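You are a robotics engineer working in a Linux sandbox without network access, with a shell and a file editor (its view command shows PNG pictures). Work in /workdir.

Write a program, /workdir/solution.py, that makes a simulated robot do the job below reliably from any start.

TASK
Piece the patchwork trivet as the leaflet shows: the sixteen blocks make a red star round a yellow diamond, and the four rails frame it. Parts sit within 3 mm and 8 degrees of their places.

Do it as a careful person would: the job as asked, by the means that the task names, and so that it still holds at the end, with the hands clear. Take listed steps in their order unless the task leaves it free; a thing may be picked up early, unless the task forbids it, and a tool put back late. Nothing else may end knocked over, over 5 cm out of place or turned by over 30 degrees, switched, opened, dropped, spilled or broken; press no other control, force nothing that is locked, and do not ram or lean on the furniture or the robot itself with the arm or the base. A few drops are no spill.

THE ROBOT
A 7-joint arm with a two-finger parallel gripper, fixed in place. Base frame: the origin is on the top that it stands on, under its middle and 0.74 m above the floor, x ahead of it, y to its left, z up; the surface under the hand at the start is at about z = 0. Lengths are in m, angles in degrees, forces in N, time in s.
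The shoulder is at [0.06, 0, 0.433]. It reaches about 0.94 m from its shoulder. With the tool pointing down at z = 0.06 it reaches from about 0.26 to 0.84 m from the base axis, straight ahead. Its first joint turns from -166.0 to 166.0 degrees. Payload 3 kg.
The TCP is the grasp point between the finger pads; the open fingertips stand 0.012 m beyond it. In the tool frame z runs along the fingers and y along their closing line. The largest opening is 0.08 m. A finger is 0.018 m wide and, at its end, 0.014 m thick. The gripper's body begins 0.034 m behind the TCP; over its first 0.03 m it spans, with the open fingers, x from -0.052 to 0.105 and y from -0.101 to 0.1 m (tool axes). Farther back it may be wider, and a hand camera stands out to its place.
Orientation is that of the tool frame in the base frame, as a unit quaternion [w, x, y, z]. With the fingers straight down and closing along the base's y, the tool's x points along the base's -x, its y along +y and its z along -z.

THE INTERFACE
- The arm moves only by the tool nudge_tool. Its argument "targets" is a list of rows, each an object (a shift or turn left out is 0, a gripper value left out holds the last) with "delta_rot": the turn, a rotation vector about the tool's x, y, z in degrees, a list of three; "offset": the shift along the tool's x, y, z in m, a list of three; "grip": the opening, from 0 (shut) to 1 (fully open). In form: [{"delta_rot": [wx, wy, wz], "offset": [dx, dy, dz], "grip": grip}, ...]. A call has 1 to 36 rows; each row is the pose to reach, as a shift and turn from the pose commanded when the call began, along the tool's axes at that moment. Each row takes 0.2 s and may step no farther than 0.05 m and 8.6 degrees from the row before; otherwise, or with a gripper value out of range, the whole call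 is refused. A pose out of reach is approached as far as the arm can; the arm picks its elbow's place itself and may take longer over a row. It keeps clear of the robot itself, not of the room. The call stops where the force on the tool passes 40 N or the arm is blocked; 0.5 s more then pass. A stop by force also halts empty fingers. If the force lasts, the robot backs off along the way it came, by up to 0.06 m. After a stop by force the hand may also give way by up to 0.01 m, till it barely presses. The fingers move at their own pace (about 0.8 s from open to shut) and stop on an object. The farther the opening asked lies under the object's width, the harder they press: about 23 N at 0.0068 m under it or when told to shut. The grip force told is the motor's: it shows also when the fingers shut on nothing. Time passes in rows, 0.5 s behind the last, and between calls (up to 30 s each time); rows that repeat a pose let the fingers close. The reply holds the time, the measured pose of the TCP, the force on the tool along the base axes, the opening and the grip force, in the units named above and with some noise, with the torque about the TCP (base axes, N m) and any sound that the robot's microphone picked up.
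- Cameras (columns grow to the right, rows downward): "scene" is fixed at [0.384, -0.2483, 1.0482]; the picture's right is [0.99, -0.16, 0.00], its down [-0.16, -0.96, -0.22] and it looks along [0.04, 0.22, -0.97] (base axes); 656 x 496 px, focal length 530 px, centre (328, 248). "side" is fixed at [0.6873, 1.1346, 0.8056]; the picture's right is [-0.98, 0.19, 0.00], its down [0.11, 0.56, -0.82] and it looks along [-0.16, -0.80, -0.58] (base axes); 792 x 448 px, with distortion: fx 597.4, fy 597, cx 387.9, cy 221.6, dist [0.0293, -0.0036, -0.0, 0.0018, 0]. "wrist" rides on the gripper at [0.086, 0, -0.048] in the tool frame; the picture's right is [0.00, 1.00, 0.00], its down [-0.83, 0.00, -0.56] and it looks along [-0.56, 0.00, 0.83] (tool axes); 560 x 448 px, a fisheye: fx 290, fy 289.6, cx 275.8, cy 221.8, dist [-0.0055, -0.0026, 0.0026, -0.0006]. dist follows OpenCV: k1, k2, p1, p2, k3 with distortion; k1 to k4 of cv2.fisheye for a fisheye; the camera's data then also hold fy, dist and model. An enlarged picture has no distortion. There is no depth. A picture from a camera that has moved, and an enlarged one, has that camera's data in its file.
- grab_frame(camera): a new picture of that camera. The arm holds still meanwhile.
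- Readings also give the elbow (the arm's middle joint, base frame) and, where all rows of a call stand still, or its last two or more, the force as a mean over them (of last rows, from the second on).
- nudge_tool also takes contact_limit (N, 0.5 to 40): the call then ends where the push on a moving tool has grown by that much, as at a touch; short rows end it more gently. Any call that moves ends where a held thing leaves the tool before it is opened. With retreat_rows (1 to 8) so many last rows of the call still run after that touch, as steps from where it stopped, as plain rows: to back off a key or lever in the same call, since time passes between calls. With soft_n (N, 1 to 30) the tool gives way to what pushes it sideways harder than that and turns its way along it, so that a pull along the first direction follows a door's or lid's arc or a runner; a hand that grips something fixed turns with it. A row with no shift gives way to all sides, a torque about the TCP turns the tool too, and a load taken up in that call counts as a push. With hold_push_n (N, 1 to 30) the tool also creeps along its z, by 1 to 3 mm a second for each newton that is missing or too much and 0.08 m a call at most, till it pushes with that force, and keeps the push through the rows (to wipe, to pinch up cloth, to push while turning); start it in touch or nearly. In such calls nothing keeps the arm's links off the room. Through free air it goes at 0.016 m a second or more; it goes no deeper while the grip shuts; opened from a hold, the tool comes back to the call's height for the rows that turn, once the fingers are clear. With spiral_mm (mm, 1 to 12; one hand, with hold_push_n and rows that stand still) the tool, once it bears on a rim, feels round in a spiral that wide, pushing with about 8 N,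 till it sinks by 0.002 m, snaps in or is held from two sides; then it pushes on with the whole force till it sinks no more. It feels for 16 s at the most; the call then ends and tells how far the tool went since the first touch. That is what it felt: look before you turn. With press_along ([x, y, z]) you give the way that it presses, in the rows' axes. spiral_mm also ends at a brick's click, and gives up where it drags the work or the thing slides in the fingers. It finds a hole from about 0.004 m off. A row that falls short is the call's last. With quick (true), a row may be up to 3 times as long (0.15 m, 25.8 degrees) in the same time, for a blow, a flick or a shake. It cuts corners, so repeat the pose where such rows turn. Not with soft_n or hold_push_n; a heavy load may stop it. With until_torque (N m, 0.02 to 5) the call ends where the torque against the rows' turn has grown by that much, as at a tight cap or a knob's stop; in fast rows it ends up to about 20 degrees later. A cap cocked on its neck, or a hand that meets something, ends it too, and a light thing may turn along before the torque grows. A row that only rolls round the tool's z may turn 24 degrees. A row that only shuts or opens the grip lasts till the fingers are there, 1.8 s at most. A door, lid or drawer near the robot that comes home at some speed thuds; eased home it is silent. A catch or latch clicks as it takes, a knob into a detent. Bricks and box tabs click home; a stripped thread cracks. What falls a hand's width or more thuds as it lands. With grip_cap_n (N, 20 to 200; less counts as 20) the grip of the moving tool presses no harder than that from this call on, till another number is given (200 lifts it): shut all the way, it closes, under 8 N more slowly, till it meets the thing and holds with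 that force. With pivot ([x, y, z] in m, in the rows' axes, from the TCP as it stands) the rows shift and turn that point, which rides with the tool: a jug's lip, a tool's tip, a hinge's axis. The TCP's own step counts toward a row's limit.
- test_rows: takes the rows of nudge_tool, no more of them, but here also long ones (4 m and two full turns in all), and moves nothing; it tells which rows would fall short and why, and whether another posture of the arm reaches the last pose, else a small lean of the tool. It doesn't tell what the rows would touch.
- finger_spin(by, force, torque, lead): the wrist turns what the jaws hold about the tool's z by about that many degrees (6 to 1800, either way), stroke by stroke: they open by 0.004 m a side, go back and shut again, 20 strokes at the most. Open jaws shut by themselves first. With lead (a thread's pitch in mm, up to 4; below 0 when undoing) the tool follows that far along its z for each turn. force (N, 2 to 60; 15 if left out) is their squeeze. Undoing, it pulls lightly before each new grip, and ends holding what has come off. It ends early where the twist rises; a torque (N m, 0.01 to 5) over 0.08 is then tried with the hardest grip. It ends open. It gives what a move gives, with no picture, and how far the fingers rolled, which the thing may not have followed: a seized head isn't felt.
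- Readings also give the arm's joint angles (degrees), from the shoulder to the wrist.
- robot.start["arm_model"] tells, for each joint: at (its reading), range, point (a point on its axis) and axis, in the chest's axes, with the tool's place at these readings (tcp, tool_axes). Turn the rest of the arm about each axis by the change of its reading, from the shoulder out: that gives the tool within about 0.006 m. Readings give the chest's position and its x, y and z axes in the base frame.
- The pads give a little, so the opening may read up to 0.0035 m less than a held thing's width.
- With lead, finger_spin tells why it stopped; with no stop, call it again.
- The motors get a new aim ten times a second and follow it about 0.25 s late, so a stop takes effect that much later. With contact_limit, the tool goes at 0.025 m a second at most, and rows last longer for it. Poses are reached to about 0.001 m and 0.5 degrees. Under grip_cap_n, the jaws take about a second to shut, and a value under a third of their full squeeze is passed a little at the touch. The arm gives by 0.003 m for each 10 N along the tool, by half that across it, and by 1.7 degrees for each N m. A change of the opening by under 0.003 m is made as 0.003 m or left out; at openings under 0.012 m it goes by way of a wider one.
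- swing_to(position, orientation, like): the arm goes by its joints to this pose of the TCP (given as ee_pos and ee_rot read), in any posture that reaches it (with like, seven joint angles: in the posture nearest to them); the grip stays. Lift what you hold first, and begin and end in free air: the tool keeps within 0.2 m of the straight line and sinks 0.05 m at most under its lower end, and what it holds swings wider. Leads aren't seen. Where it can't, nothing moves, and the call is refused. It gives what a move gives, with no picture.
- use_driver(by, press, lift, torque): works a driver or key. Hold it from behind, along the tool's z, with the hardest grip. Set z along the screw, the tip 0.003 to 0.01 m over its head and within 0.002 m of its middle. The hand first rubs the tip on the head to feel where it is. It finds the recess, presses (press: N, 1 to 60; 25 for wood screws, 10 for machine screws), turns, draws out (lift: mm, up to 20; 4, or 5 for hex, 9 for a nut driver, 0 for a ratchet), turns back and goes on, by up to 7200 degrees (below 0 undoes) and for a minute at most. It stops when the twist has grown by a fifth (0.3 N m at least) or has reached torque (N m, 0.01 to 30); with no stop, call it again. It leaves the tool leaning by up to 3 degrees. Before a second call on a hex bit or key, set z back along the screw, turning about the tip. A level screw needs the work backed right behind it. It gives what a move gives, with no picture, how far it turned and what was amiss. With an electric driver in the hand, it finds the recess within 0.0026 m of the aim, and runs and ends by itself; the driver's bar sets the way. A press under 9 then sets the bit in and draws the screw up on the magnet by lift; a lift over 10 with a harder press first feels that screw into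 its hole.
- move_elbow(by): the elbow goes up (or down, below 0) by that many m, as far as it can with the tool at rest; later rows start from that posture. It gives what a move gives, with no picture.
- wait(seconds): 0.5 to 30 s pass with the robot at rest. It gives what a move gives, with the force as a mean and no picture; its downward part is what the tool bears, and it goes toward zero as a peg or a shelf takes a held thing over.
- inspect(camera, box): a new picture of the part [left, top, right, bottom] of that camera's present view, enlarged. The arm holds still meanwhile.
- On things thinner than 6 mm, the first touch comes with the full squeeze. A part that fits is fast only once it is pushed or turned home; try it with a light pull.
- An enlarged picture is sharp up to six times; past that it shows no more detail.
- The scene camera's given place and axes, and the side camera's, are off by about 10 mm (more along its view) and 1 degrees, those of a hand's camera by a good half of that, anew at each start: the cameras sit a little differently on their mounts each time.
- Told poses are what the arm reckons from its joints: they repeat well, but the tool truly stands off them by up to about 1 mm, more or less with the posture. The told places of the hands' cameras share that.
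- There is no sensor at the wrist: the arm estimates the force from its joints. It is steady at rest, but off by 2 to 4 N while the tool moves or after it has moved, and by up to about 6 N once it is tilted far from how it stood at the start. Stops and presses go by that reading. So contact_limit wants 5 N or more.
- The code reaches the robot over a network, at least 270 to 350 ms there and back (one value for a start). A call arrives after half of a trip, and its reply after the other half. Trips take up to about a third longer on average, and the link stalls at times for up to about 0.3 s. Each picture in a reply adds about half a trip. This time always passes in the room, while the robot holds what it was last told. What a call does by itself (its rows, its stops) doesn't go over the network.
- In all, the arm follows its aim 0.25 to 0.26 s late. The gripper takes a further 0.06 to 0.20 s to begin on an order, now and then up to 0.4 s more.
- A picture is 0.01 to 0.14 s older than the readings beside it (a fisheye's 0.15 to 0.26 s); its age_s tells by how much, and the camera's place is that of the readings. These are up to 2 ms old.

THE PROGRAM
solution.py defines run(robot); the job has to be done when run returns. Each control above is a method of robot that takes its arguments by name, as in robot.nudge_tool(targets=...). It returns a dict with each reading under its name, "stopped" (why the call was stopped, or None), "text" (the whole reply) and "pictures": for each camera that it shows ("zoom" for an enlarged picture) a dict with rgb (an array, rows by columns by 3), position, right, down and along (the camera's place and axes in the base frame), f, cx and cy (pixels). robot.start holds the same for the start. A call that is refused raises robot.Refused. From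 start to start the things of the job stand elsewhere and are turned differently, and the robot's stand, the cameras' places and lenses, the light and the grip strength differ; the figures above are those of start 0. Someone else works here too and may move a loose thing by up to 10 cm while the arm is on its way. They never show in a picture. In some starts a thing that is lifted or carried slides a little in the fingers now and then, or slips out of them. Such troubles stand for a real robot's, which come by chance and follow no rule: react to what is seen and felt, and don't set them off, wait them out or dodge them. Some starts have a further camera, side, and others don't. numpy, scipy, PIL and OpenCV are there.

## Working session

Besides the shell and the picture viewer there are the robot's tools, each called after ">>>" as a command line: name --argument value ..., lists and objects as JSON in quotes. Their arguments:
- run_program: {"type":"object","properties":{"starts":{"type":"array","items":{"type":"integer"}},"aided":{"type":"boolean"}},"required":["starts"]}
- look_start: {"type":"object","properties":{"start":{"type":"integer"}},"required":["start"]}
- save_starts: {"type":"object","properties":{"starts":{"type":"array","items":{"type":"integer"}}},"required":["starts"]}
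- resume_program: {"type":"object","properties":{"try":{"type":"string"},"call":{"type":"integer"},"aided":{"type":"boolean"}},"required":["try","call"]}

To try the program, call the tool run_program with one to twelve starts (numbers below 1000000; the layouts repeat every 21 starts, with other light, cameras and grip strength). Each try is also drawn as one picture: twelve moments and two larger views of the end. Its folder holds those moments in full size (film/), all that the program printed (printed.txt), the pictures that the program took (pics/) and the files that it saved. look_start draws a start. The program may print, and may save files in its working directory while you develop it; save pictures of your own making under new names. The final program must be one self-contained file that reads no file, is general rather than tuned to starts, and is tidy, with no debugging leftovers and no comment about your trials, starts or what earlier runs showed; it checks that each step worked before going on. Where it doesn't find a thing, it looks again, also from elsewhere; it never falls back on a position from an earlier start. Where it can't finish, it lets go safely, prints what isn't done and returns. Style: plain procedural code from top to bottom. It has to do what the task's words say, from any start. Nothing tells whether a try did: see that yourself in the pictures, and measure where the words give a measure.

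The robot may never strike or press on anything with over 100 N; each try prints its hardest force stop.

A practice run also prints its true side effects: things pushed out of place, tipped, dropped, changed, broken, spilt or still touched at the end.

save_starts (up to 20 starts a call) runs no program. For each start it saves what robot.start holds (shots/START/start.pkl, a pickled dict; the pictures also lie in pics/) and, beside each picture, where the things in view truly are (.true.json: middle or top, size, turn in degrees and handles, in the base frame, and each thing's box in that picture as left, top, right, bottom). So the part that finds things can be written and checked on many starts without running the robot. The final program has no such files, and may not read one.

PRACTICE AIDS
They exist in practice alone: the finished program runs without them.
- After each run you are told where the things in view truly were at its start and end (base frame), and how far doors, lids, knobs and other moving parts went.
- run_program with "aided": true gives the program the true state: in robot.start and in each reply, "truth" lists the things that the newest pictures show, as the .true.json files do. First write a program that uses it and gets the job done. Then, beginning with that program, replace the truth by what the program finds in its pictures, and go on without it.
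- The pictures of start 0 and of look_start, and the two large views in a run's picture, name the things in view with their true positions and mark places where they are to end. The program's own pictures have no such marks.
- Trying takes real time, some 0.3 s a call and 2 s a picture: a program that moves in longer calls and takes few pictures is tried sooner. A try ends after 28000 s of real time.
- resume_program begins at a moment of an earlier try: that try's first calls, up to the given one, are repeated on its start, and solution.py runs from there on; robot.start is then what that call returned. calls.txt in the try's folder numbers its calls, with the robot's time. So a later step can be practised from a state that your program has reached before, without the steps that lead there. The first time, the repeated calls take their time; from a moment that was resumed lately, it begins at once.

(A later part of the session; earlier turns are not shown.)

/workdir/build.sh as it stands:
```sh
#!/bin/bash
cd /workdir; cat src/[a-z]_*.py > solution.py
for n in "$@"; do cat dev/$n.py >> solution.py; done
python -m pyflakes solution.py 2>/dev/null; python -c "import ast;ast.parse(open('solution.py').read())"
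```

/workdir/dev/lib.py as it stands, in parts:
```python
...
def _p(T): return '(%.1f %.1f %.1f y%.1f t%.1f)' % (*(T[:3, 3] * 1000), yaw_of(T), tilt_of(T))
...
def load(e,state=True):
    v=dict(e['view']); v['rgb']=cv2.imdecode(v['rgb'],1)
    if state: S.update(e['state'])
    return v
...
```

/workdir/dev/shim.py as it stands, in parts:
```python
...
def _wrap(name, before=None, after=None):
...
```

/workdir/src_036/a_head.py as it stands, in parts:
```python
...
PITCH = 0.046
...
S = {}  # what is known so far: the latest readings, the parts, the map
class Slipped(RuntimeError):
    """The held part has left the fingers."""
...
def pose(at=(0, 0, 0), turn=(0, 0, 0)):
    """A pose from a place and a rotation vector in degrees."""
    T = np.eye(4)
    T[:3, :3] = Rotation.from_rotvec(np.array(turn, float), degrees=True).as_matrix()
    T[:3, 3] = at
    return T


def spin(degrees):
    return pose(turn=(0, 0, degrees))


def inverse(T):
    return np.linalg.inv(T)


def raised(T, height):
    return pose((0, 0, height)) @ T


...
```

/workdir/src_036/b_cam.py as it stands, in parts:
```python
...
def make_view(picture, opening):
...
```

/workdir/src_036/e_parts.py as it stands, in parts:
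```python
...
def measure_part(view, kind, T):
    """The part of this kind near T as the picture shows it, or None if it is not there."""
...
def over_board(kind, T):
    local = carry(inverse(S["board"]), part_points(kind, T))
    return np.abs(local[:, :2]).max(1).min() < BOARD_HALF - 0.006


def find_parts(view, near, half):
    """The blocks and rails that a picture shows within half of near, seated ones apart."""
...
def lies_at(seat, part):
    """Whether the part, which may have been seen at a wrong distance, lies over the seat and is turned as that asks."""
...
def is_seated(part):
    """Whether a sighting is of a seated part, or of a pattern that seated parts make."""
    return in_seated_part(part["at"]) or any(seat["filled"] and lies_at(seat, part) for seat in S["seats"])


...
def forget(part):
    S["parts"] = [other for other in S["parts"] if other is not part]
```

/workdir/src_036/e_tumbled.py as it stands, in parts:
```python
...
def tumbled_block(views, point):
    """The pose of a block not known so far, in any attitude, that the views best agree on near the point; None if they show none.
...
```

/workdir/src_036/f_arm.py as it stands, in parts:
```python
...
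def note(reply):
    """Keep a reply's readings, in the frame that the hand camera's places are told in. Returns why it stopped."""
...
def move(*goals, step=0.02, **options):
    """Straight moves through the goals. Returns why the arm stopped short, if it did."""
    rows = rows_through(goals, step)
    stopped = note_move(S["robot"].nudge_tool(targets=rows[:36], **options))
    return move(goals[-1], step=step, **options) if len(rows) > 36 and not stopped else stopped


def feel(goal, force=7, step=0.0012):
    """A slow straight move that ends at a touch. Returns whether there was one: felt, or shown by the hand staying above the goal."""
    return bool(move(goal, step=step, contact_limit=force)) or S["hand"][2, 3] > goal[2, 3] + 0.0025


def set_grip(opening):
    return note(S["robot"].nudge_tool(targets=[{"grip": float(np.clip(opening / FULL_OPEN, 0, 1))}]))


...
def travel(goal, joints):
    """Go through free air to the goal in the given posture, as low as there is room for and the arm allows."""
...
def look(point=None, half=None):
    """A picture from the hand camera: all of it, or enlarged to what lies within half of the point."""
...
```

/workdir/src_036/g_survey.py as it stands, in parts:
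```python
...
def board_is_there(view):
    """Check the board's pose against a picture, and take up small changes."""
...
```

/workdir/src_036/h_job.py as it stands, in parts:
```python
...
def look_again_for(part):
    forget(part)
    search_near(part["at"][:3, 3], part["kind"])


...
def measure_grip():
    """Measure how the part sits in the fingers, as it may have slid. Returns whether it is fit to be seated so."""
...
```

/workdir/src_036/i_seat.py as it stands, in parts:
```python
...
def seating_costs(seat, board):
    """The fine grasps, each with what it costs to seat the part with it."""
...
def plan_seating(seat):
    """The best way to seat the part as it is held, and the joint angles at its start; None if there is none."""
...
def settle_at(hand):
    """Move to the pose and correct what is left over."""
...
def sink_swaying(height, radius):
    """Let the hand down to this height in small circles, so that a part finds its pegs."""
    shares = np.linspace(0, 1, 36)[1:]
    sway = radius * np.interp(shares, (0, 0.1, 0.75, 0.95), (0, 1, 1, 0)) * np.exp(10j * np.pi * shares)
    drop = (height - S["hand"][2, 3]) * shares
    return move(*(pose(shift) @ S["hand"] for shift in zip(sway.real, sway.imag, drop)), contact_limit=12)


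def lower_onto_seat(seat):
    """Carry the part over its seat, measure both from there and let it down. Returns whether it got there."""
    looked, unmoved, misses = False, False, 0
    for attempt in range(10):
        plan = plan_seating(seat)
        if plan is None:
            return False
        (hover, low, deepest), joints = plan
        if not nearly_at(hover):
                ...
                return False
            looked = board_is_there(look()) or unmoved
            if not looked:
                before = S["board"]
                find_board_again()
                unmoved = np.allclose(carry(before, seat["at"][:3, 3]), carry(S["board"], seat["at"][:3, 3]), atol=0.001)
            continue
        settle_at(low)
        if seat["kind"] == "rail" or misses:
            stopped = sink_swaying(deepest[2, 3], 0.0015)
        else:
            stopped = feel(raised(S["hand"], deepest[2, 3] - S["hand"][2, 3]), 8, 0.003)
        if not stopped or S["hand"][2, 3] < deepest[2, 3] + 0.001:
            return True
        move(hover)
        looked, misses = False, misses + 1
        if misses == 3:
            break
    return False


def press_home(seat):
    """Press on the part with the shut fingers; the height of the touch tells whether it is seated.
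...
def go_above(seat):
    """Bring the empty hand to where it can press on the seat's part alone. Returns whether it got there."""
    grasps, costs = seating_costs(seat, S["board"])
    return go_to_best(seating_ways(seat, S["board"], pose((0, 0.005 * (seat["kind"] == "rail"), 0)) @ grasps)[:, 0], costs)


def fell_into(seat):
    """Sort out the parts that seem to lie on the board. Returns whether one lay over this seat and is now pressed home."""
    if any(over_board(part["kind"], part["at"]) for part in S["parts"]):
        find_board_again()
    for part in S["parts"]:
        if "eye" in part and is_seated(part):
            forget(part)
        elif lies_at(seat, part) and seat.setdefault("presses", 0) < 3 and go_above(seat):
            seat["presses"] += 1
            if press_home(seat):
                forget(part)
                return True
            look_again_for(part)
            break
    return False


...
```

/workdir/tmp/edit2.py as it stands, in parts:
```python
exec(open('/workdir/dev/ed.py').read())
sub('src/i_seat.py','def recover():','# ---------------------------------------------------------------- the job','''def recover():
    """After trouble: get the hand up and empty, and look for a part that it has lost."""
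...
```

```bash
cd /workdir && cat > dev/t80.py <<'EOF'
exec(open('dev/lib.py').read())
import os
S.update(pickle.load(open('runs/038_start318/S_try1.pkl','rb')))
def pic(n, opening):
    p=glob.glob('runs/036_start318/pics/%03d_*.png'%n)[0]
    j=json.load(open(p[:-4]+'.json')); j['rgb']=cv2.imread(p)[...,::-1]
    return make_view(j, opening)
seat=S['seats'][5]
V=[pic(n,0) for n in (245,248,250)]
print('board', _p(S['board']), board_is_there(pic(254,0)), _p(S['board']))
rel=lambda T:_p(inverse(S['board']@seat['at'])@T)
pt=np.array([*(S['board']@seat['at'])[:2,3],S['level']])
for ns in ((245,248,250),(256,259,261)):
  V=[pic(n,0) for n in ns]
  for v in V:
    print([(p['kind'],rel(p['at']),round(p['doubt'],2),bool(lies_at(seat,p)),is_seated(p)) for p in find_parts(v,pt,.2) if over_board(p['kind'],p['at'])])
  at=tumbled_block(V,pt); print('tumbled', at is not None and rel(at))
  own=[p for v in V for p in find_parts(v,pt,.2) if over_board(p['kind'],p['at'])]
  keep=S['parts']; S['opening']=0
  for p in own+([{'kind':'tumbled','at':at,'doubt':0.}] if at is not None else []):
    S['parts']=keep+[p]
    print(p['kind'], rel(p['at']), lies_at(seat,p), 'min cost', seating_costs(seat,S['board'])[1].min())
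  S['parts']=keep
for n,o in ((254,0),(326,.05),(329,.05),(331,.05),(1120,.05)):
    v=pic(n,o); print(n, board_is_there(v), [(k, (m:=measure_part(v,s['kind'],S['board']@s['at'])) and _p(inverse(S['board']@s['at'])@m['at'])) for k,s in enumerate(S['seats']) if s['filled']])
EOF
python dev/t80.py
```

```text
board (426.9 -25.3 11.7 y-136.0 t0.0) True (427.4 -25.2 11.7 y-136.0 t0.0)
[('blue', '(-2.2 -2.1 8.6 y-0.4 t0.0)', np.float64(0.3), True, False)]
[('blue', '(2.4 -2.0 3.6 y-0.2 t0.0)', np.float64(0.21), True, False)]
[('blue', '(1.6 -0.0 1.3 y-0.4 t0.0)', np.float64(0.28), True, False)]
tumbled False
blue (-2.2 -2.1 8.6 y-0.4 t0.0) True min cost inf
blue (2.4 -2.0 3.6 y-0.2 t0.0) True min cost inf
blue (1.6 -0.0 1.3 y-0.4 t0.0) True min cost 0.8401552574851414
[('blue', '(-0.9 -1.8 6.4 y-1.3 t0.0)', np.float64(0.3), True, False)]
[('blue', '(1.0 -3.5 3.3 y-0.4 t0.0)', np.float64(0.22), True, False)]
[('blue', '(5.1 -1.2 5.7 y-0.6 t0.0)', np.float64(0.27), True, False)]
tumbled False
blue (-0.9 -1.8 6.4 y-1.3 t0.0) True min cost 1.2357321241314405
blue (1.0 -3.5 3.3 y-0.4 t0.0) True min cost 1.0404176020576879
blue (5.1 -1.2 5.7 y-0.6 t0.0) True min cost 1.2344537410466565
254 True [(0, None), (1, '(-0.6 -0.4 0.3 y0.1 t0.0)'), (2, '(4.7 2.1 9.0 y1.0 t4.4)'), (3, '(0.0 1.4 1.4 y-0.2 t0.0)'), (4, '(3.7 -1.5 7.2 y-0.9 t3.6)')]
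326 False [(0, '(-3.7 -1.1 2.5 y14.8 t0.0)'), (1, '(2.0 -6.1 3.6 y14.2 t0.0)'), (2, '(-2.5 1.0 8.1 y9.8 t17.4)'), (3, '(1.4 -8.4 3.9 y9.5 t0.0)'), (4, '(5.6 1.6 12.0 y15.2 t0.0)')]
329 False [(0, '(-5.0 -2.4 -0.5 y14.7 t0.0)'), (1, '(-1.0 -9.3 9.1 y8.8 t8.4)'), (2, None), (3, None), (4, '(1.7 8.1 4.7 y16.8 t2.9)')]
331 False [(0, '(-5.1 -2.5 -0.6 y15.0 t0.0)'), (1, '(0.6 -11.6 9.0 y11.8 t0.0)'), (2, '(-11.3 -0.8 10.4 y10.6 t12.9)'), (3, None), (4, '(-0.0 7.9 3.3 y16.8 t2.9)')]
1120 False [(0, '(-5.7 -2.1 0.5 y13.1 t0.0)'), (1, '(-0.4 -5.2 7.1 y10.4 t3.9)'), (2, '(-3.2 2.3 12.5 y10.2 t0.0)'), (3, '(0.1 -5.4 6.9 y11.9 t13.5)'), (4, '(4.1 4.8 7.7 y12.8 t4.3)')]
```

```bash
cd /workdir && python - <<'EOF'
p='src/i_seat.py'; s=open(p).read()
def rep(a,b):
    global s
    assert s.count(a)==1,a
    s=s.replace(a,b)
rep('''        elif lies_at(seat, part) and seat.setdefault("presses", 0) < 3 and go_above(seat):
            seat["presses"] += 1
            if press_home(seat):
                forget(part)
                return True
            look_again_for(part)
            break
''','''        elif lies_at(seat, part) and seat.setdefault("presses", 0) < 3:
            seat["presses"] += 1
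            forget(part)  # it must not count as a thing in the hand's way
            if go_above(seat) and press_home(seat):
                return True
            look_again_for(part)
            break
''')
rep('''def lower_onto_seat(seat):''','''def slide_in(seat, low):
    """Let a block down just beside its seat and slide it up to its neighbours, which sets a twisted one straight.

    Returns whether something stopped it.
    """
    steps = [(other["at"] - seat["at"])[:3, 3] for other in S["seats"][:16] if other["filled"]]
    towards = sum((step for step in steps if np.linalg.norm(step) < 1.1 * PITCH), np.zeros(3))
    aside, over_peg = pose(-0.1 * S["board"][:3, :3] @ towards), raised(low, -0.011)
    settle_at(aside @ low)
    return feel(aside @ over_peg, 8, 0.003) or feel(over_peg, 8)


def lower_onto_seat(seat):''')
rep('''        if seat["kind"] == "rail" or misses:
            stopped = sink_swaying(deepest[2, 3], 0.0015)
        else:
            stopped = feel(raised(S["hand"], deepest[2, 3] - S["hand"][2, 3]), 8, 0.003)
''','''        if seat["kind"] == "rail" or misses == 2:
            stopped = sink_swaying(deepest[2, 3], 0.0015)
        else:
            stopped = misses and slide_in(seat, low) or feel(raised(S["hand"], deepest[2, 3] - S["hand"][2, 3]), 8, 0.003)
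''')
open(p,'w').write(s)
EOF
cat > dev/e18.py <<'EOF'
# stress: twist blocks as they are let go, and drop some straight into their seats
_wrap('slide_in', None, lambda r, *a: (r, _p(S['hand']), S['force']))
_wrap('fell_into', None, lambda r, s: r or '')
_lg, _los = let_go, lower_onto_seat
_rng = np.random.default_rng(5)
def _k(seat): return [x is seat for x in S['seats']].index(True)
def let_go(seat):
    if _k(seat) in (0, 2, 4, 6, 8, 9, 12) and not seat.get('twisted'):
        seat['twisted'] = 1
        a = _rng.choice([-1, 1]) * _rng.uniform(5, 9)
        c = (S['hand'] @ S['held']['at'])[:3, 3]
        r = move(pose(c) @ spin(a) @ pose(-c) @ S['hand'], step=.002)
        say('TWIST', round(a), r)
    return _lg(seat)
def lower_onto_seat(seat):
    if _k(seat) in (5, 7, 10, 11, 14, 15) and not seat.get('dropped'):
        seat['dropped'] = 1
        plan = plan_seating(seat)
        if plan:
            travel(plan[0][0], plan[1]); measure_grip(); board_is_there(look()); plan = plan_seating(seat)
        if plan:
            settle_at(plan[0][0]); say('DROP', _p(S['hand']))
            set_grip(S['opening'] + .012); note(S['robot'].wait(seconds=1)); held, S['held'] = S['held'], None
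            move(raised(S['hand'], .015)); set_grip(0); S['held'] = held
            raise Slipped('dropped on purpose')
    return _los(seat)
EOF
./build.sh shim e18
```

```text
(no output)
```

>>> run_program --starts '[339,341,344,348,352,356]' --aided false

```text
start 339: the program ran to its end; ended at 1563 s after 940 calls; force stops 0; side effects: none; picture: runs/039_start339/film.png
truly, at the start (base frame, m): trivet backboard middle [0.426, -0.026, 0.013], turned -136.0 degrees; cream quilt block middle [0.705, 0.214, 0.015], turned 134.0 degrees; red and cream quilt block middle [0.384, 0.274, 0.007], turned 77.0 degrees; red and cream quilt block middle [0.652, 0.267, 0.015], turned 135.0 degrees; cream quilt block middle [0.532, 0.147, 0.015], turned -132.0 degrees; red and cream quilt block middle [0.675, 0.066, 0.015], turned 142.0 degrees; blue and yellow quilt block middle [0.267, -0.132, 0.015], turned 41.0 degrees; blue and yellow quilt block middle [0.766, 0.124, 0.015], turned -125.0 degrees; red and cream quilt block middle [0.592, 0.207, 0.015], turned 46.0 degrees; red and cream quilt block middle [0.688, 0.145, 0.015], turned -39.0 degrees; blue and yellow quilt block middle [0.301, -0.191, 0.015], turned 45.0 degrees; blue and yellow quilt block middle [0.207, -0.083, 0.015], turned -115.0 degrees; red and cream quilt block middle [0.623, 0.009, 0.015], turned -172.0 degrees; cream quilt block middle [0.395, -0.236, 0.014], turned -154.0 degrees; red and cream quilt block middle [0.574, 0.064, 0.015], turned 120.0 degrees; red and cream quilt block middle [0.434, 0.417, 0.007], turned -41.0 degrees
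truly, at the end (base frame, m): trivet backboard middle [0.426, -0.026, 0.013], turned -136.0 degrees; cream quilt block middle [0.428, 0.071, 0.018], turned 43.0 degrees; red and cream quilt block middle [0.46, 0.037, 0.018], turned -50.0 degrees; red and cream quilt block middle [0.395, 0.04, 0.018], turned 134.0 degrees; cream quilt block middle [0.524, -0.029, 0.018], turned -136.0 degrees; red and cream quilt block middle [0.492, 0.004, 0.018], turned 42.0 degrees; blue and yellow quilt block middle [0.393, -0.026, 0.018], turned -47.0 degrees; blue and yellow quilt block middle [0.426, -0.059, 0.018], turned 41.0 degrees; red and cream quilt block middle [0.392, -0.091, 0.018], turned 133.0 degrees; red and cream quilt block middle [0.36, -0.057, 0.018], turned -137.0 degrees; blue and yellow quilt block middle [0.427, 0.006, 0.018], turned -140.0 degrees; blue and yellow quilt block middle [0.459, -0.027, 0.018], turned 131.0 degrees; red and cream quilt block middle [0.457, -0.092, 0.018], turned -48.0 degrees; cream quilt block middle [0.424, -0.124, 0.018], turned -136.0 degrees; red and cream quilt block middle [0.491, -0.06, 0.018], turned -137.0 degrees; red and cream quilt block middle [0.362, 0.008, 0.018], turned 43.0 degrees
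Trouble with a blue part: dropped on purpose
Trouble with a red part: dropped on purpose
Trouble with a red part: it slipped out of the fingers
Trouble with a red part: it slipped out of the fingers
Trouble with a blue part: dropped on purpose
Trouble with a red part: dropped on purpose
Trouble with a red part: dropped on purpose
Trouble with a cream part: dropped on purpose
The trivet is pieced.

start 341: the program ran to its end; ended at 1531 s after 913 calls; force stops 0; side effects: none; picture: runs/039_start341/film.png
truly, at the start (base frame, m): trivet backboard middle [0.263, 0.216, 0.013], turned -173.0 degrees; cream quilt block middle [0.347, 0.6, 0.015], turned 179.0 degrees; red and cream quilt block middle [0.031, 0.431, 0.007], turned 50.0 degrees; red and cream quilt block middle [0.272, 0.6, 0.015], turned -180.0 degrees; cream quilt block middle [0.272, 0.43, 0.015], turned -87.0 degrees; red and cream quilt block middle [0.422, 0.515, 0.015], turned 1.0 degrees; blue and yellow quilt block middle [0.264, 0.01, 0.015], turned 6.0 degrees; blue and yellow quilt block middle [0.431, 0.63, 0.015], turned 96.0 degrees; red and cream quilt block middle [0.276, 0.541, 0.015], turned 92.0 degrees; red and cream quilt block middle [0.347, 0.515, 0.015], turned 87.0 degrees; blue and yellow quilt block middle [0.339, 0.014, 0.015], turned 93.0 degrees; blue and yellow quilt block middle [0.199, 0.005, 0.015], turned 0.0 degrees; red and cream quilt block middle [0.422, 0.43, 0.015], turned -179.0 degrees; cream quilt block middle [0.414, 0.017, 0.015], turned -177.0 degrees; red and cream quilt block middle [0.337, 0.393, 0.015], turned 5.0 degrees; red and cream quilt block middle [0.152, 0.62, 0.013], turned -103.0 degrees
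truly, at the end (base frame, m): trivet backboard middle [0.3, 0.234, 0.013], turned -175.0 degrees; cream quilt block middle [0.237, 0.16, 0.018], turned -87.0 degrees; red and cream quilt block middle [0.329, 0.168, 0.018], turned -177.0 degrees; red and cream quilt block middle [0.283, 0.163, 0.018], turned -86.0 degrees; cream quilt block middle [0.363, 0.309, 0.018], turned -84.0 degrees; red and cream quilt block middle [0.229, 0.251, 0.018], turned -175.0 degrees; blue and yellow quilt block middle [0.275, 0.256, 0.018], turned -88.0 degrees; blue and yellow quilt block middle [0.279, 0.209, 0.018], turned 6.0 degrees; red and cream quilt block middle [0.272, 0.301, 0.018], turned 3.0 degrees; red and cream quilt block middle [0.318, 0.305, 0.018], turned 95.0 degrees; blue and yellow quilt block middle [0.322, 0.259, 0.018], turned -177.0 degrees; blue and yellow quilt block middle [0.325, 0.213, 0.018], turned 93.0 degrees; red and cream quilt block middle [0.371, 0.216, 0.018], turned 3.0 degrees; cream quilt block middle [0.374, 0.171, 0.018], turned -176.0 degrees; red and cream quilt block middle [0.367, 0.263, 0.018], turned -85.0 degrees; red and cream quilt block middle [0.233, 0.206, 0.018], turned 95.0 degrees
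Trouble with a blue part: dropped on purpose
Trouble with a red part: dropped on purpose
Trouble with a blue part: dropped on purpose
Trouble with a red part: dropped on purpose
Trouble with a red part: it slipped out of the fingers
Trouble with a red part: dropped on purpose
Trouble with a cream part: dropped on purpose
The trivet is pieced.

start 344: the program ran to its end; ended at 1398 s after 837 calls; force stops 0; side effects: none; picture: runs/039_start344/film.png
truly, at the start (base frame, m): trivet backboard middle [0.501, 0.016, 0.013], turned 144.0 degrees; cream quilt block middle [0.776, 0.285, 0.015], turned 134.0 degrees; red and cream quilt block middle [0.415, 0.394, 0.007], turned 75.0 degrees; red and cream quilt block middle [0.723, 0.338, 0.015], turned 135.0 degrees; cream quilt block middle [0.569, 0.212, 0.015], turned 20.0 degrees; red and cream quilt block middle [0.769, 0.171, 0.015], turned -44.0 degrees; blue and yellow quilt block middle [0.304, -0.082, 0.015], turned -43.0 degrees; blue and yellow quilt block middle [0.853, 0.247, 0.015], turned -55.0 degrees; red and cream quilt block middle [0.648, 0.313, 0.015], turned -77.0 degrees; red and cream quilt block middle [0.716, 0.225, 0.015], turned 42.0 degrees; blue and yellow quilt block middle [0.356, -0.136, 0.015], turned 44.0 degrees; blue and yellow quilt block middle [0.252, -0.028, 0.015], turned -43.0 degrees; red and cream quilt block middle [0.709, 0.111, 0.015], turned 136.0 degrees; cream quilt block middle [0.435, -0.195, 0.015], turned -129.0 degrees; red and cream quilt block middle [0.656, 0.164, 0.015], turned -137.0 degrees; red and cream quilt block middle [0.608, 0.38, 0.015], turned -60.0 degrees
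truly, at the end (base frame, m): trivet backboard middle [0.48, 0.021, 0.013], turned 150.0 degrees; cream quilt block middle [0.455, 0.116, 0.018], turned 148.0 degrees; red and cream quilt block middle [0.432, 0.076, 0.018], turned 148.0 degrees; red and cream quilt block middle [0.409, 0.037, 0.018], turned 58.0 degrees; cream quilt block middle [0.575, 0.046, 0.018], turned -30.0 degrees; red and cream quilt block middle [0.465, -0.05, 0.018], turned 149.0 degrees; blue and yellow quilt block middle [0.489, -0.01, 0.018], turned 57.0 degrees; blue and yellow quilt block middle [0.449, 0.013, 0.018], turned -32.0 degrees; red and cream quilt block middle [0.495, 0.092, 0.018], turned -33.0 degrees; red and cream quilt block middle [0.535, 0.069, 0.018], turned 58.0 degrees; blue and yellow quilt block middle [0.512, 0.029, 0.018], turned 148.0 degrees; blue and yellow quilt block middle [0.472, 0.052, 0.018], turned -122.0 degrees; red and cream quilt block middle [0.527, -0.034, 0.018], turned -33.0 degrees; cream quilt block middle [0.505, -0.073, 0.018], turned -121.0 degrees; red and cream quilt block middle [0.552, 0.006, 0.018], turned -120.0 degrees; red and cream quilt block middle [0.426, -0.027, 0.018], turned -121.0 degrees
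Trouble with a blue part: dropped on purpose
Trouble with a red part: dropped on purpose
Trouble with a blue part: dropped on purpose
Trouble with a red part: dropped on purpose
Trouble with a cream part: it slipped out of the fingers
Trouble with a red part: it slipped out of the fingers
Trouble with a cream part: dropped on purpose
The trivet is pieced.

start 348: the program ran to its end; ended at 2785 s after 1621 calls; force stops 0; side effects: none; picture: runs/039_start348/film.png
truly, at the start (base frame, m): trivet backboard middle [0.456, 0.006, 0.013], turned 128.0 degrees; cream quilt block middle [0.741, 0.249, 0.015], turned 134.0 degrees; red and cream quilt block middle [0.546, 0.347, 0.011], turned 133.0 degrees; red and cream quilt block middle [0.688, 0.302, 0.015], turned 135.0 degrees; cream quilt block middle [0.567, 0.182, 0.015], turned -132.0 degrees; red and cream quilt block middle [0.752, 0.13, 0.015], turned -142.0 degrees; blue and yellow quilt block middle [0.27, -0.095, 0.015], turned -45.0 degrees; blue and yellow quilt block middle [0.828, 0.193, 0.015], turned -73.0 degrees; red and cream quilt block middle [0.628, 0.242, 0.015], turned 46.0 degrees; red and cream quilt block middle [0.681, 0.189, 0.015], turned 42.0 degrees; blue and yellow quilt block middle [0.32, -0.151, 0.015], turned 42.0 degrees; blue and yellow quilt block middle [0.23, -0.029, 0.015], turned -152.0 degrees; red and cream quilt block middle [0.674, 0.076, 0.015], turned 136.0 degrees; cream quilt block middle [0.381, -0.183, 0.015], turned 57.0 degrees; red and cream quilt block middle [0.621, 0.129, 0.015], turned -137.0 degrees; red and cream quilt block middle [0.444, 0.401, 0.007], turned 148.0 degrees
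truly, at the end (base frame, m): trivet backboard middle [0.446, 0.024, 0.013], turned 130.0 degrees; cream quilt block middle [0.348, 0.033, 0.018], turned -140.0 degrees; red and cream quilt block middle [0.484, 0.086, 0.018], turned -53.0 degrees; red and cream quilt block middle [0.419, 0.093, 0.018], turned 129.0 degrees; cream quilt block middle [0.437, -0.073, 0.018], turned -141.0 degrees; red and cream quilt block middle [0.379, -0.002, 0.018], turned -143.0 degrees; blue and yellow quilt block middle [0.449, 0.057, 0.018], turned -143.0 degrees; blue and yellow quilt block middle [0.414, 0.027, 0.018], turned -53.0 degrees; red and cream quilt block middle [0.408, -0.037, 0.018], turned 128.0 degrees; red and cream quilt block middle [0.514, 0.051, 0.018], turned 39.0 degrees; blue and yellow quilt block middle [0.443, -0.008, 0.018], turned 37.0 degrees; blue and yellow quilt block middle [0.479, 0.022, 0.018], turned 129.0 degrees; red and cream quilt block middle [0.472, -0.043, 0.018], turned -52.0 degrees; cream quilt block middle [0.543, 0.016, 0.018], turned 130.0 degrees; red and cream quilt block middle [0.508, -0.014, 0.018], turned -140.0 degrees; red and cream quilt block middle [0.384, 0.063, 0.018], turned 39.0 degrees
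Trouble with a blue part: dropped on purpose
Trouble with a red part: dropped on purpose
Trouble with a blue part: dropped on purpose
Trouble with a red part: dropped on purpose
Trouble with a red part: dropped on purpose
Trouble with a cream part: dropped on purpose
The trivet is pieced.

start 352: the program ran to its end; ended at 1583 s after 934 calls; force stops 0; side effects: none; picture: runs/039_start352/film.png
truly, at the start (base frame, m): trivet backboard middle [0.454, 0.035, 0.013], turned -43.0 degrees; cream quilt block middle [0.776, 0.284, 0.015], turned 134.0 degrees; red and cream quilt block middle [0.42, 0.423, 0.007], turned -129.0 degrees; red and cream quilt block middle [0.723, 0.337, 0.015], turned 135.0 degrees; cream quilt block middle [0.53, 0.181, 0.007], turned 36.0 degrees; red and cream quilt block middle [0.769, 0.171, 0.015], turned -44.0 degrees; blue and yellow quilt block middle [0.319, -0.067, 0.015], turned -42.0 degrees; blue and yellow quilt block middle [0.812, 0.226, 0.015], turned -158.0 degrees; red and cream quilt block middle [0.663, 0.277, 0.015], turned 46.0 degrees; red and cream quilt block middle [0.716, 0.224, 0.015], turned 42.0 degrees; blue and yellow quilt block middle [0.372, -0.12, 0.015], turned 45.0 degrees; blue and yellow quilt block middle [0.266, -0.014, 0.015], turned -43.0 degrees; red and cream quilt block middle [0.651, 0.073, 0.012], turned 165.0 degrees; cream quilt block middle [0.43, -0.195, 0.015], turned 141.0 degrees; red and cream quilt block middle [0.716, 0.117, 0.015], turned 166.0 degrees; red and cream quilt block middle [0.638, 0.452, 0.007], turned -59.0 degrees
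truly, at the end (base frame, m): trivet backboard middle [0.454, 0.036, 0.013], turned -44.0 degrees; cream quilt block middle [0.356, 0.034, 0.018], turned 135.0 degrees; red and cream quilt block middle [0.486, 0.101, 0.018], turned -45.0 degrees; red and cream quilt block middle [0.42, 0.1, 0.018], turned 135.0 degrees; cream quilt block middle [0.551, 0.038, 0.018], turned 48.0 degrees; red and cream quilt block middle [0.39, 0.002, 0.018], turned -136.0 degrees; blue and yellow quilt block middle [0.454, 0.003, 0.018], turned 43.0 degrees; blue and yellow quilt block middle [0.422, 0.035, 0.018], turned -47.0 degrees; red and cream quilt block middle [0.519, 0.069, 0.018], turned 47.0 degrees; red and cream quilt block middle [0.423, -0.03, 0.018], turned 134.0 degrees; blue and yellow quilt block middle [0.487, 0.036, 0.018], turned 135.0 degrees; blue and yellow quilt block middle [0.453, 0.068, 0.018], turned -136.0 degrees; red and cream quilt block middle [0.52, 0.005, 0.018], turned -133.0 degrees; cream quilt block middle [0.452, 0.133, 0.018], turned 135.0 degrees; red and cream quilt block middle [0.487, -0.029, 0.018], turned -46.0 degrees; red and cream quilt block middle [0.388, 0.067, 0.018], turned 45.0 degrees
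Trouble with a cream part: it slipped out of the fingers
Trouble with a blue part: dropped on purpose
Trouble with a red part: dropped on purpose
Trouble with a blue part: dropped on purpose
Trouble with a red part: dropped on purpose
Trouble with a red part: dropped on purpose
Trouble with a cream part: dropped on purpose
The trivet is pieced.

start 356: the program ran to its end; ended at 1339 s after 803 calls; force stops 0; side effects: none; picture: runs/039_start356/film.png
truly, at the start (base frame, m): trivet backboard middle [0.312, 0.314, 0.013], turned -84.0 degrees; cream quilt block middle [0.347, 0.7, 0.015], turned 179.0 degrees; red and cream quilt block middle [0.091, 0.637, 0.007], turned 97.0 degrees; red and cream quilt block middle [0.272, 0.7, 0.015], turned -180.0 degrees; cream quilt block middle [0.272, 0.53, 0.015], turned -87.0 degrees; red and cream quilt block middle [0.45, 0.604, 0.015], turned -73.0 degrees; blue and yellow quilt block middle [0.245, 0.125, 0.015], turned 3.0 degrees; blue and yellow quilt block middle [0.445, 0.703, 0.015], turned 73.0 degrees; red and cream quilt block middle [0.272, 0.615, 0.015], turned 91.0 degrees; red and cream quilt block middle [0.347, 0.615, 0.015], turned 87.0 degrees; blue and yellow quilt block middle [0.321, 0.147, 0.015], turned 99.0 degrees; blue and yellow quilt block middle [0.17, 0.125, 0.015], turned 2.0 degrees; red and cream quilt block middle [0.413, 0.539, 0.015], turned -178.0 degrees; cream quilt block middle [0.395, 0.125, 0.015], turned 180.0 degrees; red and cream quilt block middle [0.341, 0.514, 0.015], turned 139.0 degrees; red and cream quilt block middle [0.178, 0.72, 0.015], turned 69.0 degrees
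truly, at the end (base frame, m): trivet backboard middle [0.312, 0.314, 0.013], turned -84.0 degrees; cream quilt block middle [0.25, 0.239, 0.018], turned 97.0 degrees; red and cream quilt block middle [0.283, 0.38, 0.018], turned 3.0 degrees; red and cream quilt block middle [0.241, 0.331, 0.018], turned -176.0 degrees; cream quilt block middle [0.236, 0.377, 0.018], turned -85.0 degrees; red and cream quilt block middle [0.297, 0.243, 0.018], turned -86.0 degrees; blue and yellow quilt block middle [0.287, 0.335, 0.018], turned -87.0 degrees; blue and yellow quilt block middle [0.292, 0.289, 0.018], turned 5.0 degrees; red and cream quilt block middle [0.342, 0.248, 0.018], turned -175.0 degrees; red and cream quilt block middle [0.329, 0.385, 0.018], turned 94.0 degrees; blue and yellow quilt block middle [0.338, 0.294, 0.018], turned 96.0 degrees; blue and yellow quilt block middle [0.333, 0.34, 0.018], turned -176.0 degrees; red and cream quilt block middle [0.383, 0.298, 0.018], turned 4.0 degrees; cream quilt block middle [0.375, 0.39, 0.018], turned -84.0 degrees; red and cream quilt block middle [0.379, 0.344, 0.018], turned -84.0 degrees; red and cream quilt block middle [0.246, 0.285, 0.018], turned 96.0 degrees
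Trouble with a blue part: dropped on purpose
Trouble with a red part: dropped on purpose
Trouble with a blue part: it slipped out of the fingers
Trouble with a red part: dropped on purpose
Trouble with a red part: dropped on purpose
Trouble with a cream part: dropped on purpose
The trivet is pieced.
```

```bash
cd /workdir; for d in runs/039_*; do echo "## $d"; awk '/=====/{printf "\n%s%s:", $4=="'"'"'========='"'"',"?"":"", $(NF-1)} /TWIST/{printf " TW%s", $(NF-1)} /DROP/{printf " DROP"} /slide_in ->/{printf " slide%s", $(NF>0?(index($0,"True")?0:0):0)==""?"":(index($0,"True")?"-stop":"-ok")} /MISS/{printf " miss"} /sink_swaying \(/{printf " sway"} /fell_into -> True/{printf " accepted"} /move_out/{printf " move_out"} /set_aside \(/{printf " aside"} /let_go -> \(False/{printf " notseated"} /go_above -> False/{printf " noabove"}' $d/out.txt | grep -v ":$" | cut -c1-330 | tr '\n' '|'; echo; done
```

```text
## runs/039_start339
|0,: move_out aside TW8|1,: miss slide-ok|2,: TW7|3,: miss slide-ok|4,: TW5|5,: DROP move_out aside|6,: miss slide-ok TW-7|7,: DROP accepted|8,: move_out aside TW5|9,: TW-5|10,: DROP accepted|11,: DROP move_out aside|12,: TW-8|13,: miss slide-ok|14,: DROP move_out aside|15,: DROP accepted|16,: sway|17,: sway|18,: sway|19,: sway miss sway|
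## runs/039_start341
|0,: move_out aside TW8|1,: miss slide-ok|2,: TW7|4,: TW5|5,: DROP accepted|6,: TW-7|7,: DROP accepted|8,: TW5|9,: TW-5|10,: DROP move_out aside|11,: DROP move_out aside|12,: TW-8|13,: move_out aside miss slide-ok|14,: DROP accepted|15,: DROP accepted|16,: sway|17,: sway|18,: sway|19,: sway|
## runs/039_start344
|0,: TW8|1,: miss slide-ok|2,: TW7|3,: miss slide-ok|4,: TW5|5,: DROP move_out aside|6,: TW-7|7,: DROP accepted|8,: TW5|9,: miss slide-ok TW-5|10,: move_out aside DROP move_out aside|11,: DROP accepted|12,: TW-8|14,: move_out aside|15,: DROP accepted|16,: sway|17,: sway|18,: sway|19,: sway miss sway|
## runs/039_start348
|0,: move_out aside TW8|2,: TW7|3,: miss slide-ok|4,: miss slide-ok TW5|5,: DROP move_out aside|6,: TW-7|7,: DROP move_out aside|8,: TW5|9,: TW-5|10,: move_out aside DROP accepted|11,: DROP accepted|12,: TW-8|14,: DROP accepted|15,: DROP move_out aside|16,: aside aside aside aside aside aside aside aside aside aside aside aside aside aside aside aside aside aside aside aside aside aside sway miss sway miss aside aside|17,: sway|18,: sway|19,: sway miss sway|16,: sway|
## runs/039_start352
|0,: TW8|2,: TW7|3,: aside move_out aside miss slide-ok|4,: TW5|5,: DROP move_out aside miss slide-ok|6,: TW-7|7,: DROP accepted|8,: TW5|9,: TW-5|10,: DROP accepted|11,: DROP move_out aside miss slide-ok|12,: TW-8|13,: miss slide-ok|14,: DROP accepted|15,: DROP accepted|16,: sway|17,: sway|18,: sway|19,: sway miss sway miss sway miss aside sway miss sway miss sway miss aside sway miss sway miss sway|
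## runs/039_start356
|0,: move_out aside TW8|1,: miss slide-ok|2,: TW7|3,: miss slide-ok|4,: TW5|5,: DROP move_out aside|6,: TW-7|7,: DROP accepted|8,: TW5|9,: TW-5|11,: DROP accepted|12,: TW-8|13,: miss slide-ok|14,: DROP accepted|15,: DROP move_out aside|16,: sway|17,: sway|18,: sway|19,: sway|
```

```bash
cd /workdir && sed -n "/=========', 16/,\$p" runs/039_start348/out.txt | head -75 | cut -c1-200; echo ...; for d in runs/039_*; do grep -A12 DROP $d/out.txt | grep -E "DROP|search_near ->|move_out|fell_into -> True|press_home -> False|touch_down" | cut -c1-170; done | head -70
```

```text
1083| 1195 fill ('=========', 16, 'rail')
1083| 1195 fell_into -> 
1084| 1195 make_room [np.float64(inf), np.float64(0.8), np.float64(1.1), np.float64(1.2)]
1087| 1195 slide_board (array([-15.4,  19.7,   0. ]), '(464.5 131.4 27.0 y-75.8 t0.0)')
1093| 1206 board_is_there -> (True, 'v129', '(457.3 5.1 11.0 y-142.2 t0.0)')
1118| 1219 find_board_again 
1124| 1226 board_is_there -> (True, 'v131', '(446.9 23.1 11.0 y-139.8 t0.0)')
1124| 1226 find_board_again -> (446.9 23.1 11.0 y-139.8 t0.0)
1124| 1226 make_room -> (446.9 23.1 11.0 y-139.8 t0.0)
1125| 1226 pick ('rail', '(246.7 -169.0 22.4 y-48.0 t0.0)')
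1132| 1238 look_at_part -> (True, 'v132', '(248.1 -168.6 22.4 y-48.1 t0.0)', '0.20')
1139| 1251 grip_gently -> (True, 0.0213)
1139| 1251 close_on -> (True, '(247.9 -168.3 22.3 y-48.1 t0.0)')
1141| 1253 pick -> (True, 0.0213, '(319.8 -239.0 65.9 y-47.6 t0.1)', '(-40.2 -0.0 4.6 r[ 0.  0. -0.])')
1146| 1260 measure_grip (-40.2 -0.0 4.6 r[ 0.  0. -0.])
1148| 1260 measure_grip -> (False, 'v133', '(-40.2 -0.0 4.6 r[ 0.  0. -0.])')
1148| 1260 lower_onto_seat -> (False, '(491.4 -75.0 64.9 y-139.8 t0.1)', '(0.2 -0.0 35.3 y0.0 t0.1)')
1148| 1260 set_aside (491.4 -75.0 64.9 y-139.8 t0.1)
1158| 1270 release (402.1 237.7 18.7 y-120.0 t0.3)
1159| 1273 set_aside -> ('(402.0 237.3 74.2 y-120.0 t0.3)', 'rail', '(422.2 272.6 13.7 y-120.0 t0.0)')
1159| 1273 find_board_again 
1164| 1279 board_is_there -> (True, 'v135', '(446.8 23.1 11.0 y-139.8 t0.0)')
1164| 1279 find_board_again -> (446.8 23.1 11.0 y-139.8 t0.0)
1164| 1279 search_near (('rail',), array([522.3, -48.9,  25. ]))
1176| 1288 fallen_rail -> False
1176| 1288 search_near -> ('v138', [])
1176| 1288 fell_into -> 
1176| 1288 pick ('rail', '(422.2 272.6 13.7 y-120.0 t0.0)')
1181| 1297 look_at_part -> (True, 'v139', '(421.9 271.8 14.0 y-119.7 t0.0)', '0.16')
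1188| 1310 grip_gently -> (True, 0.0213)
1188| 1310 close_on -> (True, '(422.0 271.9 13.9 y-119.7 t0.0)')
1190| 1312 pick -> (True, 0.0213, '(401.6 236.9 74.0 y-119.9 t0.3)', '(-39.7 0.0 5.2 r[ 0. -0.  0.])')
1192| 1314 measure_grip (-39.7 0.0 5.2 r[ 0. -0.  0.])
1194| 1314 measure_grip -> (False, 'v140', '(-39.7 0.0 5.2 r[ 0. -0.  0.])')
1194| 1314 lower_onto_seat -> (False, '(491.3 -75.1 65.9 y-139.9 t0.0)', '(0.8 0.0 35.7 y-0.0 t0.0)')
1194| 1314 set_aside (491.3 -75.1 65.9 y-139.9 t0.0)
1204| 1325 release (402.6 238.7 19.1 y-120.3 t0.1)
1206| 1328 set_aside -> ('(401.7 238.6 73.7 y-120.3 t0.1)', 'rail', '(422.6 273.0 13.6 y-120.3 t0.0)')
1206| 1328 find_board_again 
1211| 1334 board_is_there -> (True, 'v142', '(447.0 23.3 11.0 y-139.8 t0.0)')
1211| 1334 find_board_again -> (447.0 23.3 11.0 y-139.8 t0.0)
1211| 1334 search_near (('rail',), array([522.4, -48.7,  25. ]))
1220| 1343 fallen_rail -> False
1220| 1343 search_near -> ('v145', [])
1220| 1343 fell_into -> 
1221| 1343 pick ('rail', '(422.6 273.0 13.6 y-120.3 t0.0)')
1226| 1351 look_at_part -> (True, 'v146', '(422.5 273.1 14.0 y-120.1 t0.0)', '0.15')
1234| 1363 grip_gently -> (True, 0.0213)
1234| 1363 close_on -> (True, '(422.5 273.0 14.1 y-120.1 t0.0)')
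1236| 1365 pick -> (True, 0.0213, '(401.5 238.5 73.5 y-120.3 t0.1)', '(-40.1 -0.0 4.7 r[-0.  0. -0.])')
1238| 1368 measure_grip (-40.1 -0.0 4.7 r[-0.  0. -0.])
1240| 1368 measure_grip -> (False, 'v147', '(-40.1 -0.0 4.7 r[-0.  0. -0.])')
1240| 1368 lower_onto_seat -> (False, '(492.1 -75.2 65.3 y-139.8 t0.2)', '(0.2 0.6 35.5 y-0.0 t0.2)')
1240| 1368 set_aside (492.1 -75.2 65.3 y-139.8 t0.2)
1251| 1379 release (402.1 238.9 18.9 y-120.3 t0.3)
1253| 1382 set_aside -> ('(401.4 238.5 73.7 y-120.2 t0.2)', 'rail', '(422.3 273.6 14.1 y-120.3 t0.0)')
1253| 1382 find_board_again 
1258| 1388 board_is_there -> (True, 'v149', '(446.9 23.3 11.0 y-139.8 t0.0)')
1258| 1388 find_board_again -> (446.9 23.3 11.0 y-139.8 t0.0)
1258| 1388 search_near (('rail',), array([522.3, -48.8,  25. ]))
1269| 1396 fallen_rail -> False
1269| 1396 search_near -> ('v152', [])
1269| 1396 fell_into -> 
1269| 1396 pick ('rail', '(422.3 273.6 14.1 y-120.3 t0.0)')
1276| 1405 look_at_part -> (True, 'v153', '(422.2 273.4 14.0 y-120.0 t0.0)', '0.15')
1285| 1418 grip_gently -> (True, 0.0213)
1285| 1418 close_on -> (True, '(422.4 273.7 13.7 y-120.0 t0.0)')
1287| 1420 pick -> (True, 0.0213, '(402.1 238.3 73.6 y-120.2 t0.5)', '(-39.9 0.0 5.9 r[-0.  0.  0.])')
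1290| 1423 measure_grip (-39.9 0.0 5.9 r[-0.  0.  0.])
1292| 1423 measure_grip -> (False, 'v154', '(-39.9 0.0 5.9 r[-0.  0.  0.])')
1292| 1423 lower_onto_seat -> (False, '(491.3 -75.0 66.6 y-139.9 t0.1)', '(0.8 0.2 35.8 y-0.1 t0.1)')
1292| 1423 set_aside (491.3 -75.0 66.6 y-139.9 t0.1)
1303| 1433 release (402.0 239.2 19.6 y-119.9 t0.2)
1305| 1436 set_aside -> ('(401.7 239.0 74.2 y-119.9 t0.2)', 'rail', '(421.9 273.7 13.4 y-119.9 t0.0)')
1305| 1436 find_board_again 
...
 333|  356 DROP (458.7 -26.9 68.1 y-135.8 t0.4)
 348|  371 search_near -> ('v48', ['blue(446.8 -22.3 31.1 y-51.6 t12.5)'])
 355|  382 move_out ('blue', '(446.8 -22.3 31.1 y-51.6 t12.5)')
 545|  588 DROP (392.9 -91.4 68.0 y-136.1 t0.4)
 562|  604 search_near -> ('v75', ['red(392.6 -95.3 28.4 y-47.9 t0.0)'])
 575|  623 touch_down -> 25.3
 576|  625 fell_into -> True
 804|  883 DROP (393.3 -27.1 68.9 y134.0 t0.5)
 820|  899 search_near -> ('v106', ['blue(395.1 -31.1 30.8 y131.5 t0.0)'])
 832|  915 touch_down -> 25.5
 834|  916 fell_into -> True
 858|  944 DROP (360.4 -58.8 68.1 y133.7 t0.5)
 876|  961 search_near -> ('v114', [])
 883|  970 move_out ('tumbled', '(351.0 -64.0 29.1 y128.7 t14.2)')
1078| 1169 DROP (361.5 6.3 67.8 y-46.2 t0.1)
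1094| 1185 search_near -> ('v136', ['red(337.3 31.0 29.3 y-138.5 t11.8)'])
1102| 1197 move_out ('red', '(337.3 31.0 29.3 y-138.5 t11.8)')
1200| 1306 DROP (329.0 -25.7 68.0 y44.0 t0.0)
1220| 1329 search_near -> ('v150', ['cream(328.5 -25.8 25.6 y42.7 t0.0)'])
1237| 1353 touch_down -> 25.3
1239| 1354 fell_into -> True
 320|  346 DROP (283.6 240.8 68.3 y-173.2 t0.4)
 337|  362 search_near -> ('v45', ['blue(286.0 240.4 26.8 y11.7 t0.0)'])
 350|  380 touch_down -> 25.3
 351|  381 fell_into -> True
 412|  448 DROP (296.0 149.0 68.2 y96.8 t0.2)
 431|  469 search_near -> ('v56', ['red(295.1 148.8 30.9 y3.2 t3.6)'])
 444|  488 touch_down -> 25.4
 445|  489 fell_into -> True
 589|  665 DROP (243.8 190.1 69.2 y-173.1 t12.7)
 605|  681 search_near -> ('v77', ['blue(239.3 175.6 34.7 y-175.3 t0.0)'])
 612|  692 move_out ('blue', '(239.3 175.6 34.7 y-175.3 t0.0)')
 717|  803 DROP (249.6 144.4 68.6 y7.1 t0.5)
 750|  846 search_near -> ('v90', [])
 762|  864 move_out ('tumbled', '(242.1 141.5 29.9 y3.0 t14.1)')
1079| 1184 DROP (234.9 205.0 68.3 y4.7 t0.7)
1099| 1208 search_near -> ('v122', ['red(232.2 204.0 30.8 y-86.0 t0.0)'])
1116| 1231 touch_down -> 25.4
1138| 1262 DROP (228.7 158.3 68.6 y4.9 t0.2)
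1163| 1298 search_near -> ('v130', ['cream(238.8 159.3 25.3 y3.3 t0.0)'])
1181| 1322 touch_down -> 25.3
 304|  318 DROP (534.7 21.9 68.7 y-126.3 t0.7)
 320|  334 search_near -> ('v47', [])
 326|  341 move_out ('tumbled', '(523.2 14.1 30.5 y131.1 t13.5)')
 472|  501 DROP (480.7 -53.3 71.1 y-35.7 t0.4)
 487|  516 search_near -> ('v64', ['red(480.6 -55.9 28.6 y-40.8 t0.0)'])
 498|  532 touch_down -> 25.3
 500|  534 fell_into -> True
 656|  703 DROP (469.9 10.7 68.3 y143.7 t0.6)
 672|  718 search_near -> ('v81', [])
 679|  728 move_out ('tumbled', '(461.2 13.4 31.4 y-116.9 t15.6)')
 776|  836 DROP (443.3 -27.4 69.4 y143.3 t0.1)
 792|  852 search_near -> ('v95', ['red(442.9 -30.1 30.8 y52.6 t0.0)'])
 805|  869 touch_down -> 25.4
 808|  871 fell_into -> True
1049| 1130 DROP (405.9 1.4 68.8 y-126.1 t0.2)
1066| 1146 search_near -> ('v123', ['cream(405.8 0.5 26.1 y54.9 t0.0)'])
1079| 1163 touch_down -> 25.1
1080| 1165 fell_into -> True
 333|  359 DROP (488.9 1.4 66.8 y-142.1 t0.4)
 348|  374 search_near -> ('v48', [])
 355|  384 move_out ('tumbled', '(478.3 11.5 30.2 y-137.5 t13.6)')
 490|  536 DROP (418.2 -56.4 67.5 y-52.5 t0.0)
 507|  553 search_near -> ('v67', [])
 513|  562 move_out ('tumbled', '(406.3 -61.1 29.9 y132.0 t14.8)')
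 732|  811 DROP (424.0 8.3 67.4 y-142.2 t0.1)
 749|  828 search_near -> ('v88', ['blue(426.9 5.6 30.1 y123.8 t0.0)'])
 762|  844 touch_down -> 24.6
 764|  846 fell_into -> True
 790|  878 DROP (388.2 -18.9 67.8 y127.5 t0.2)
```

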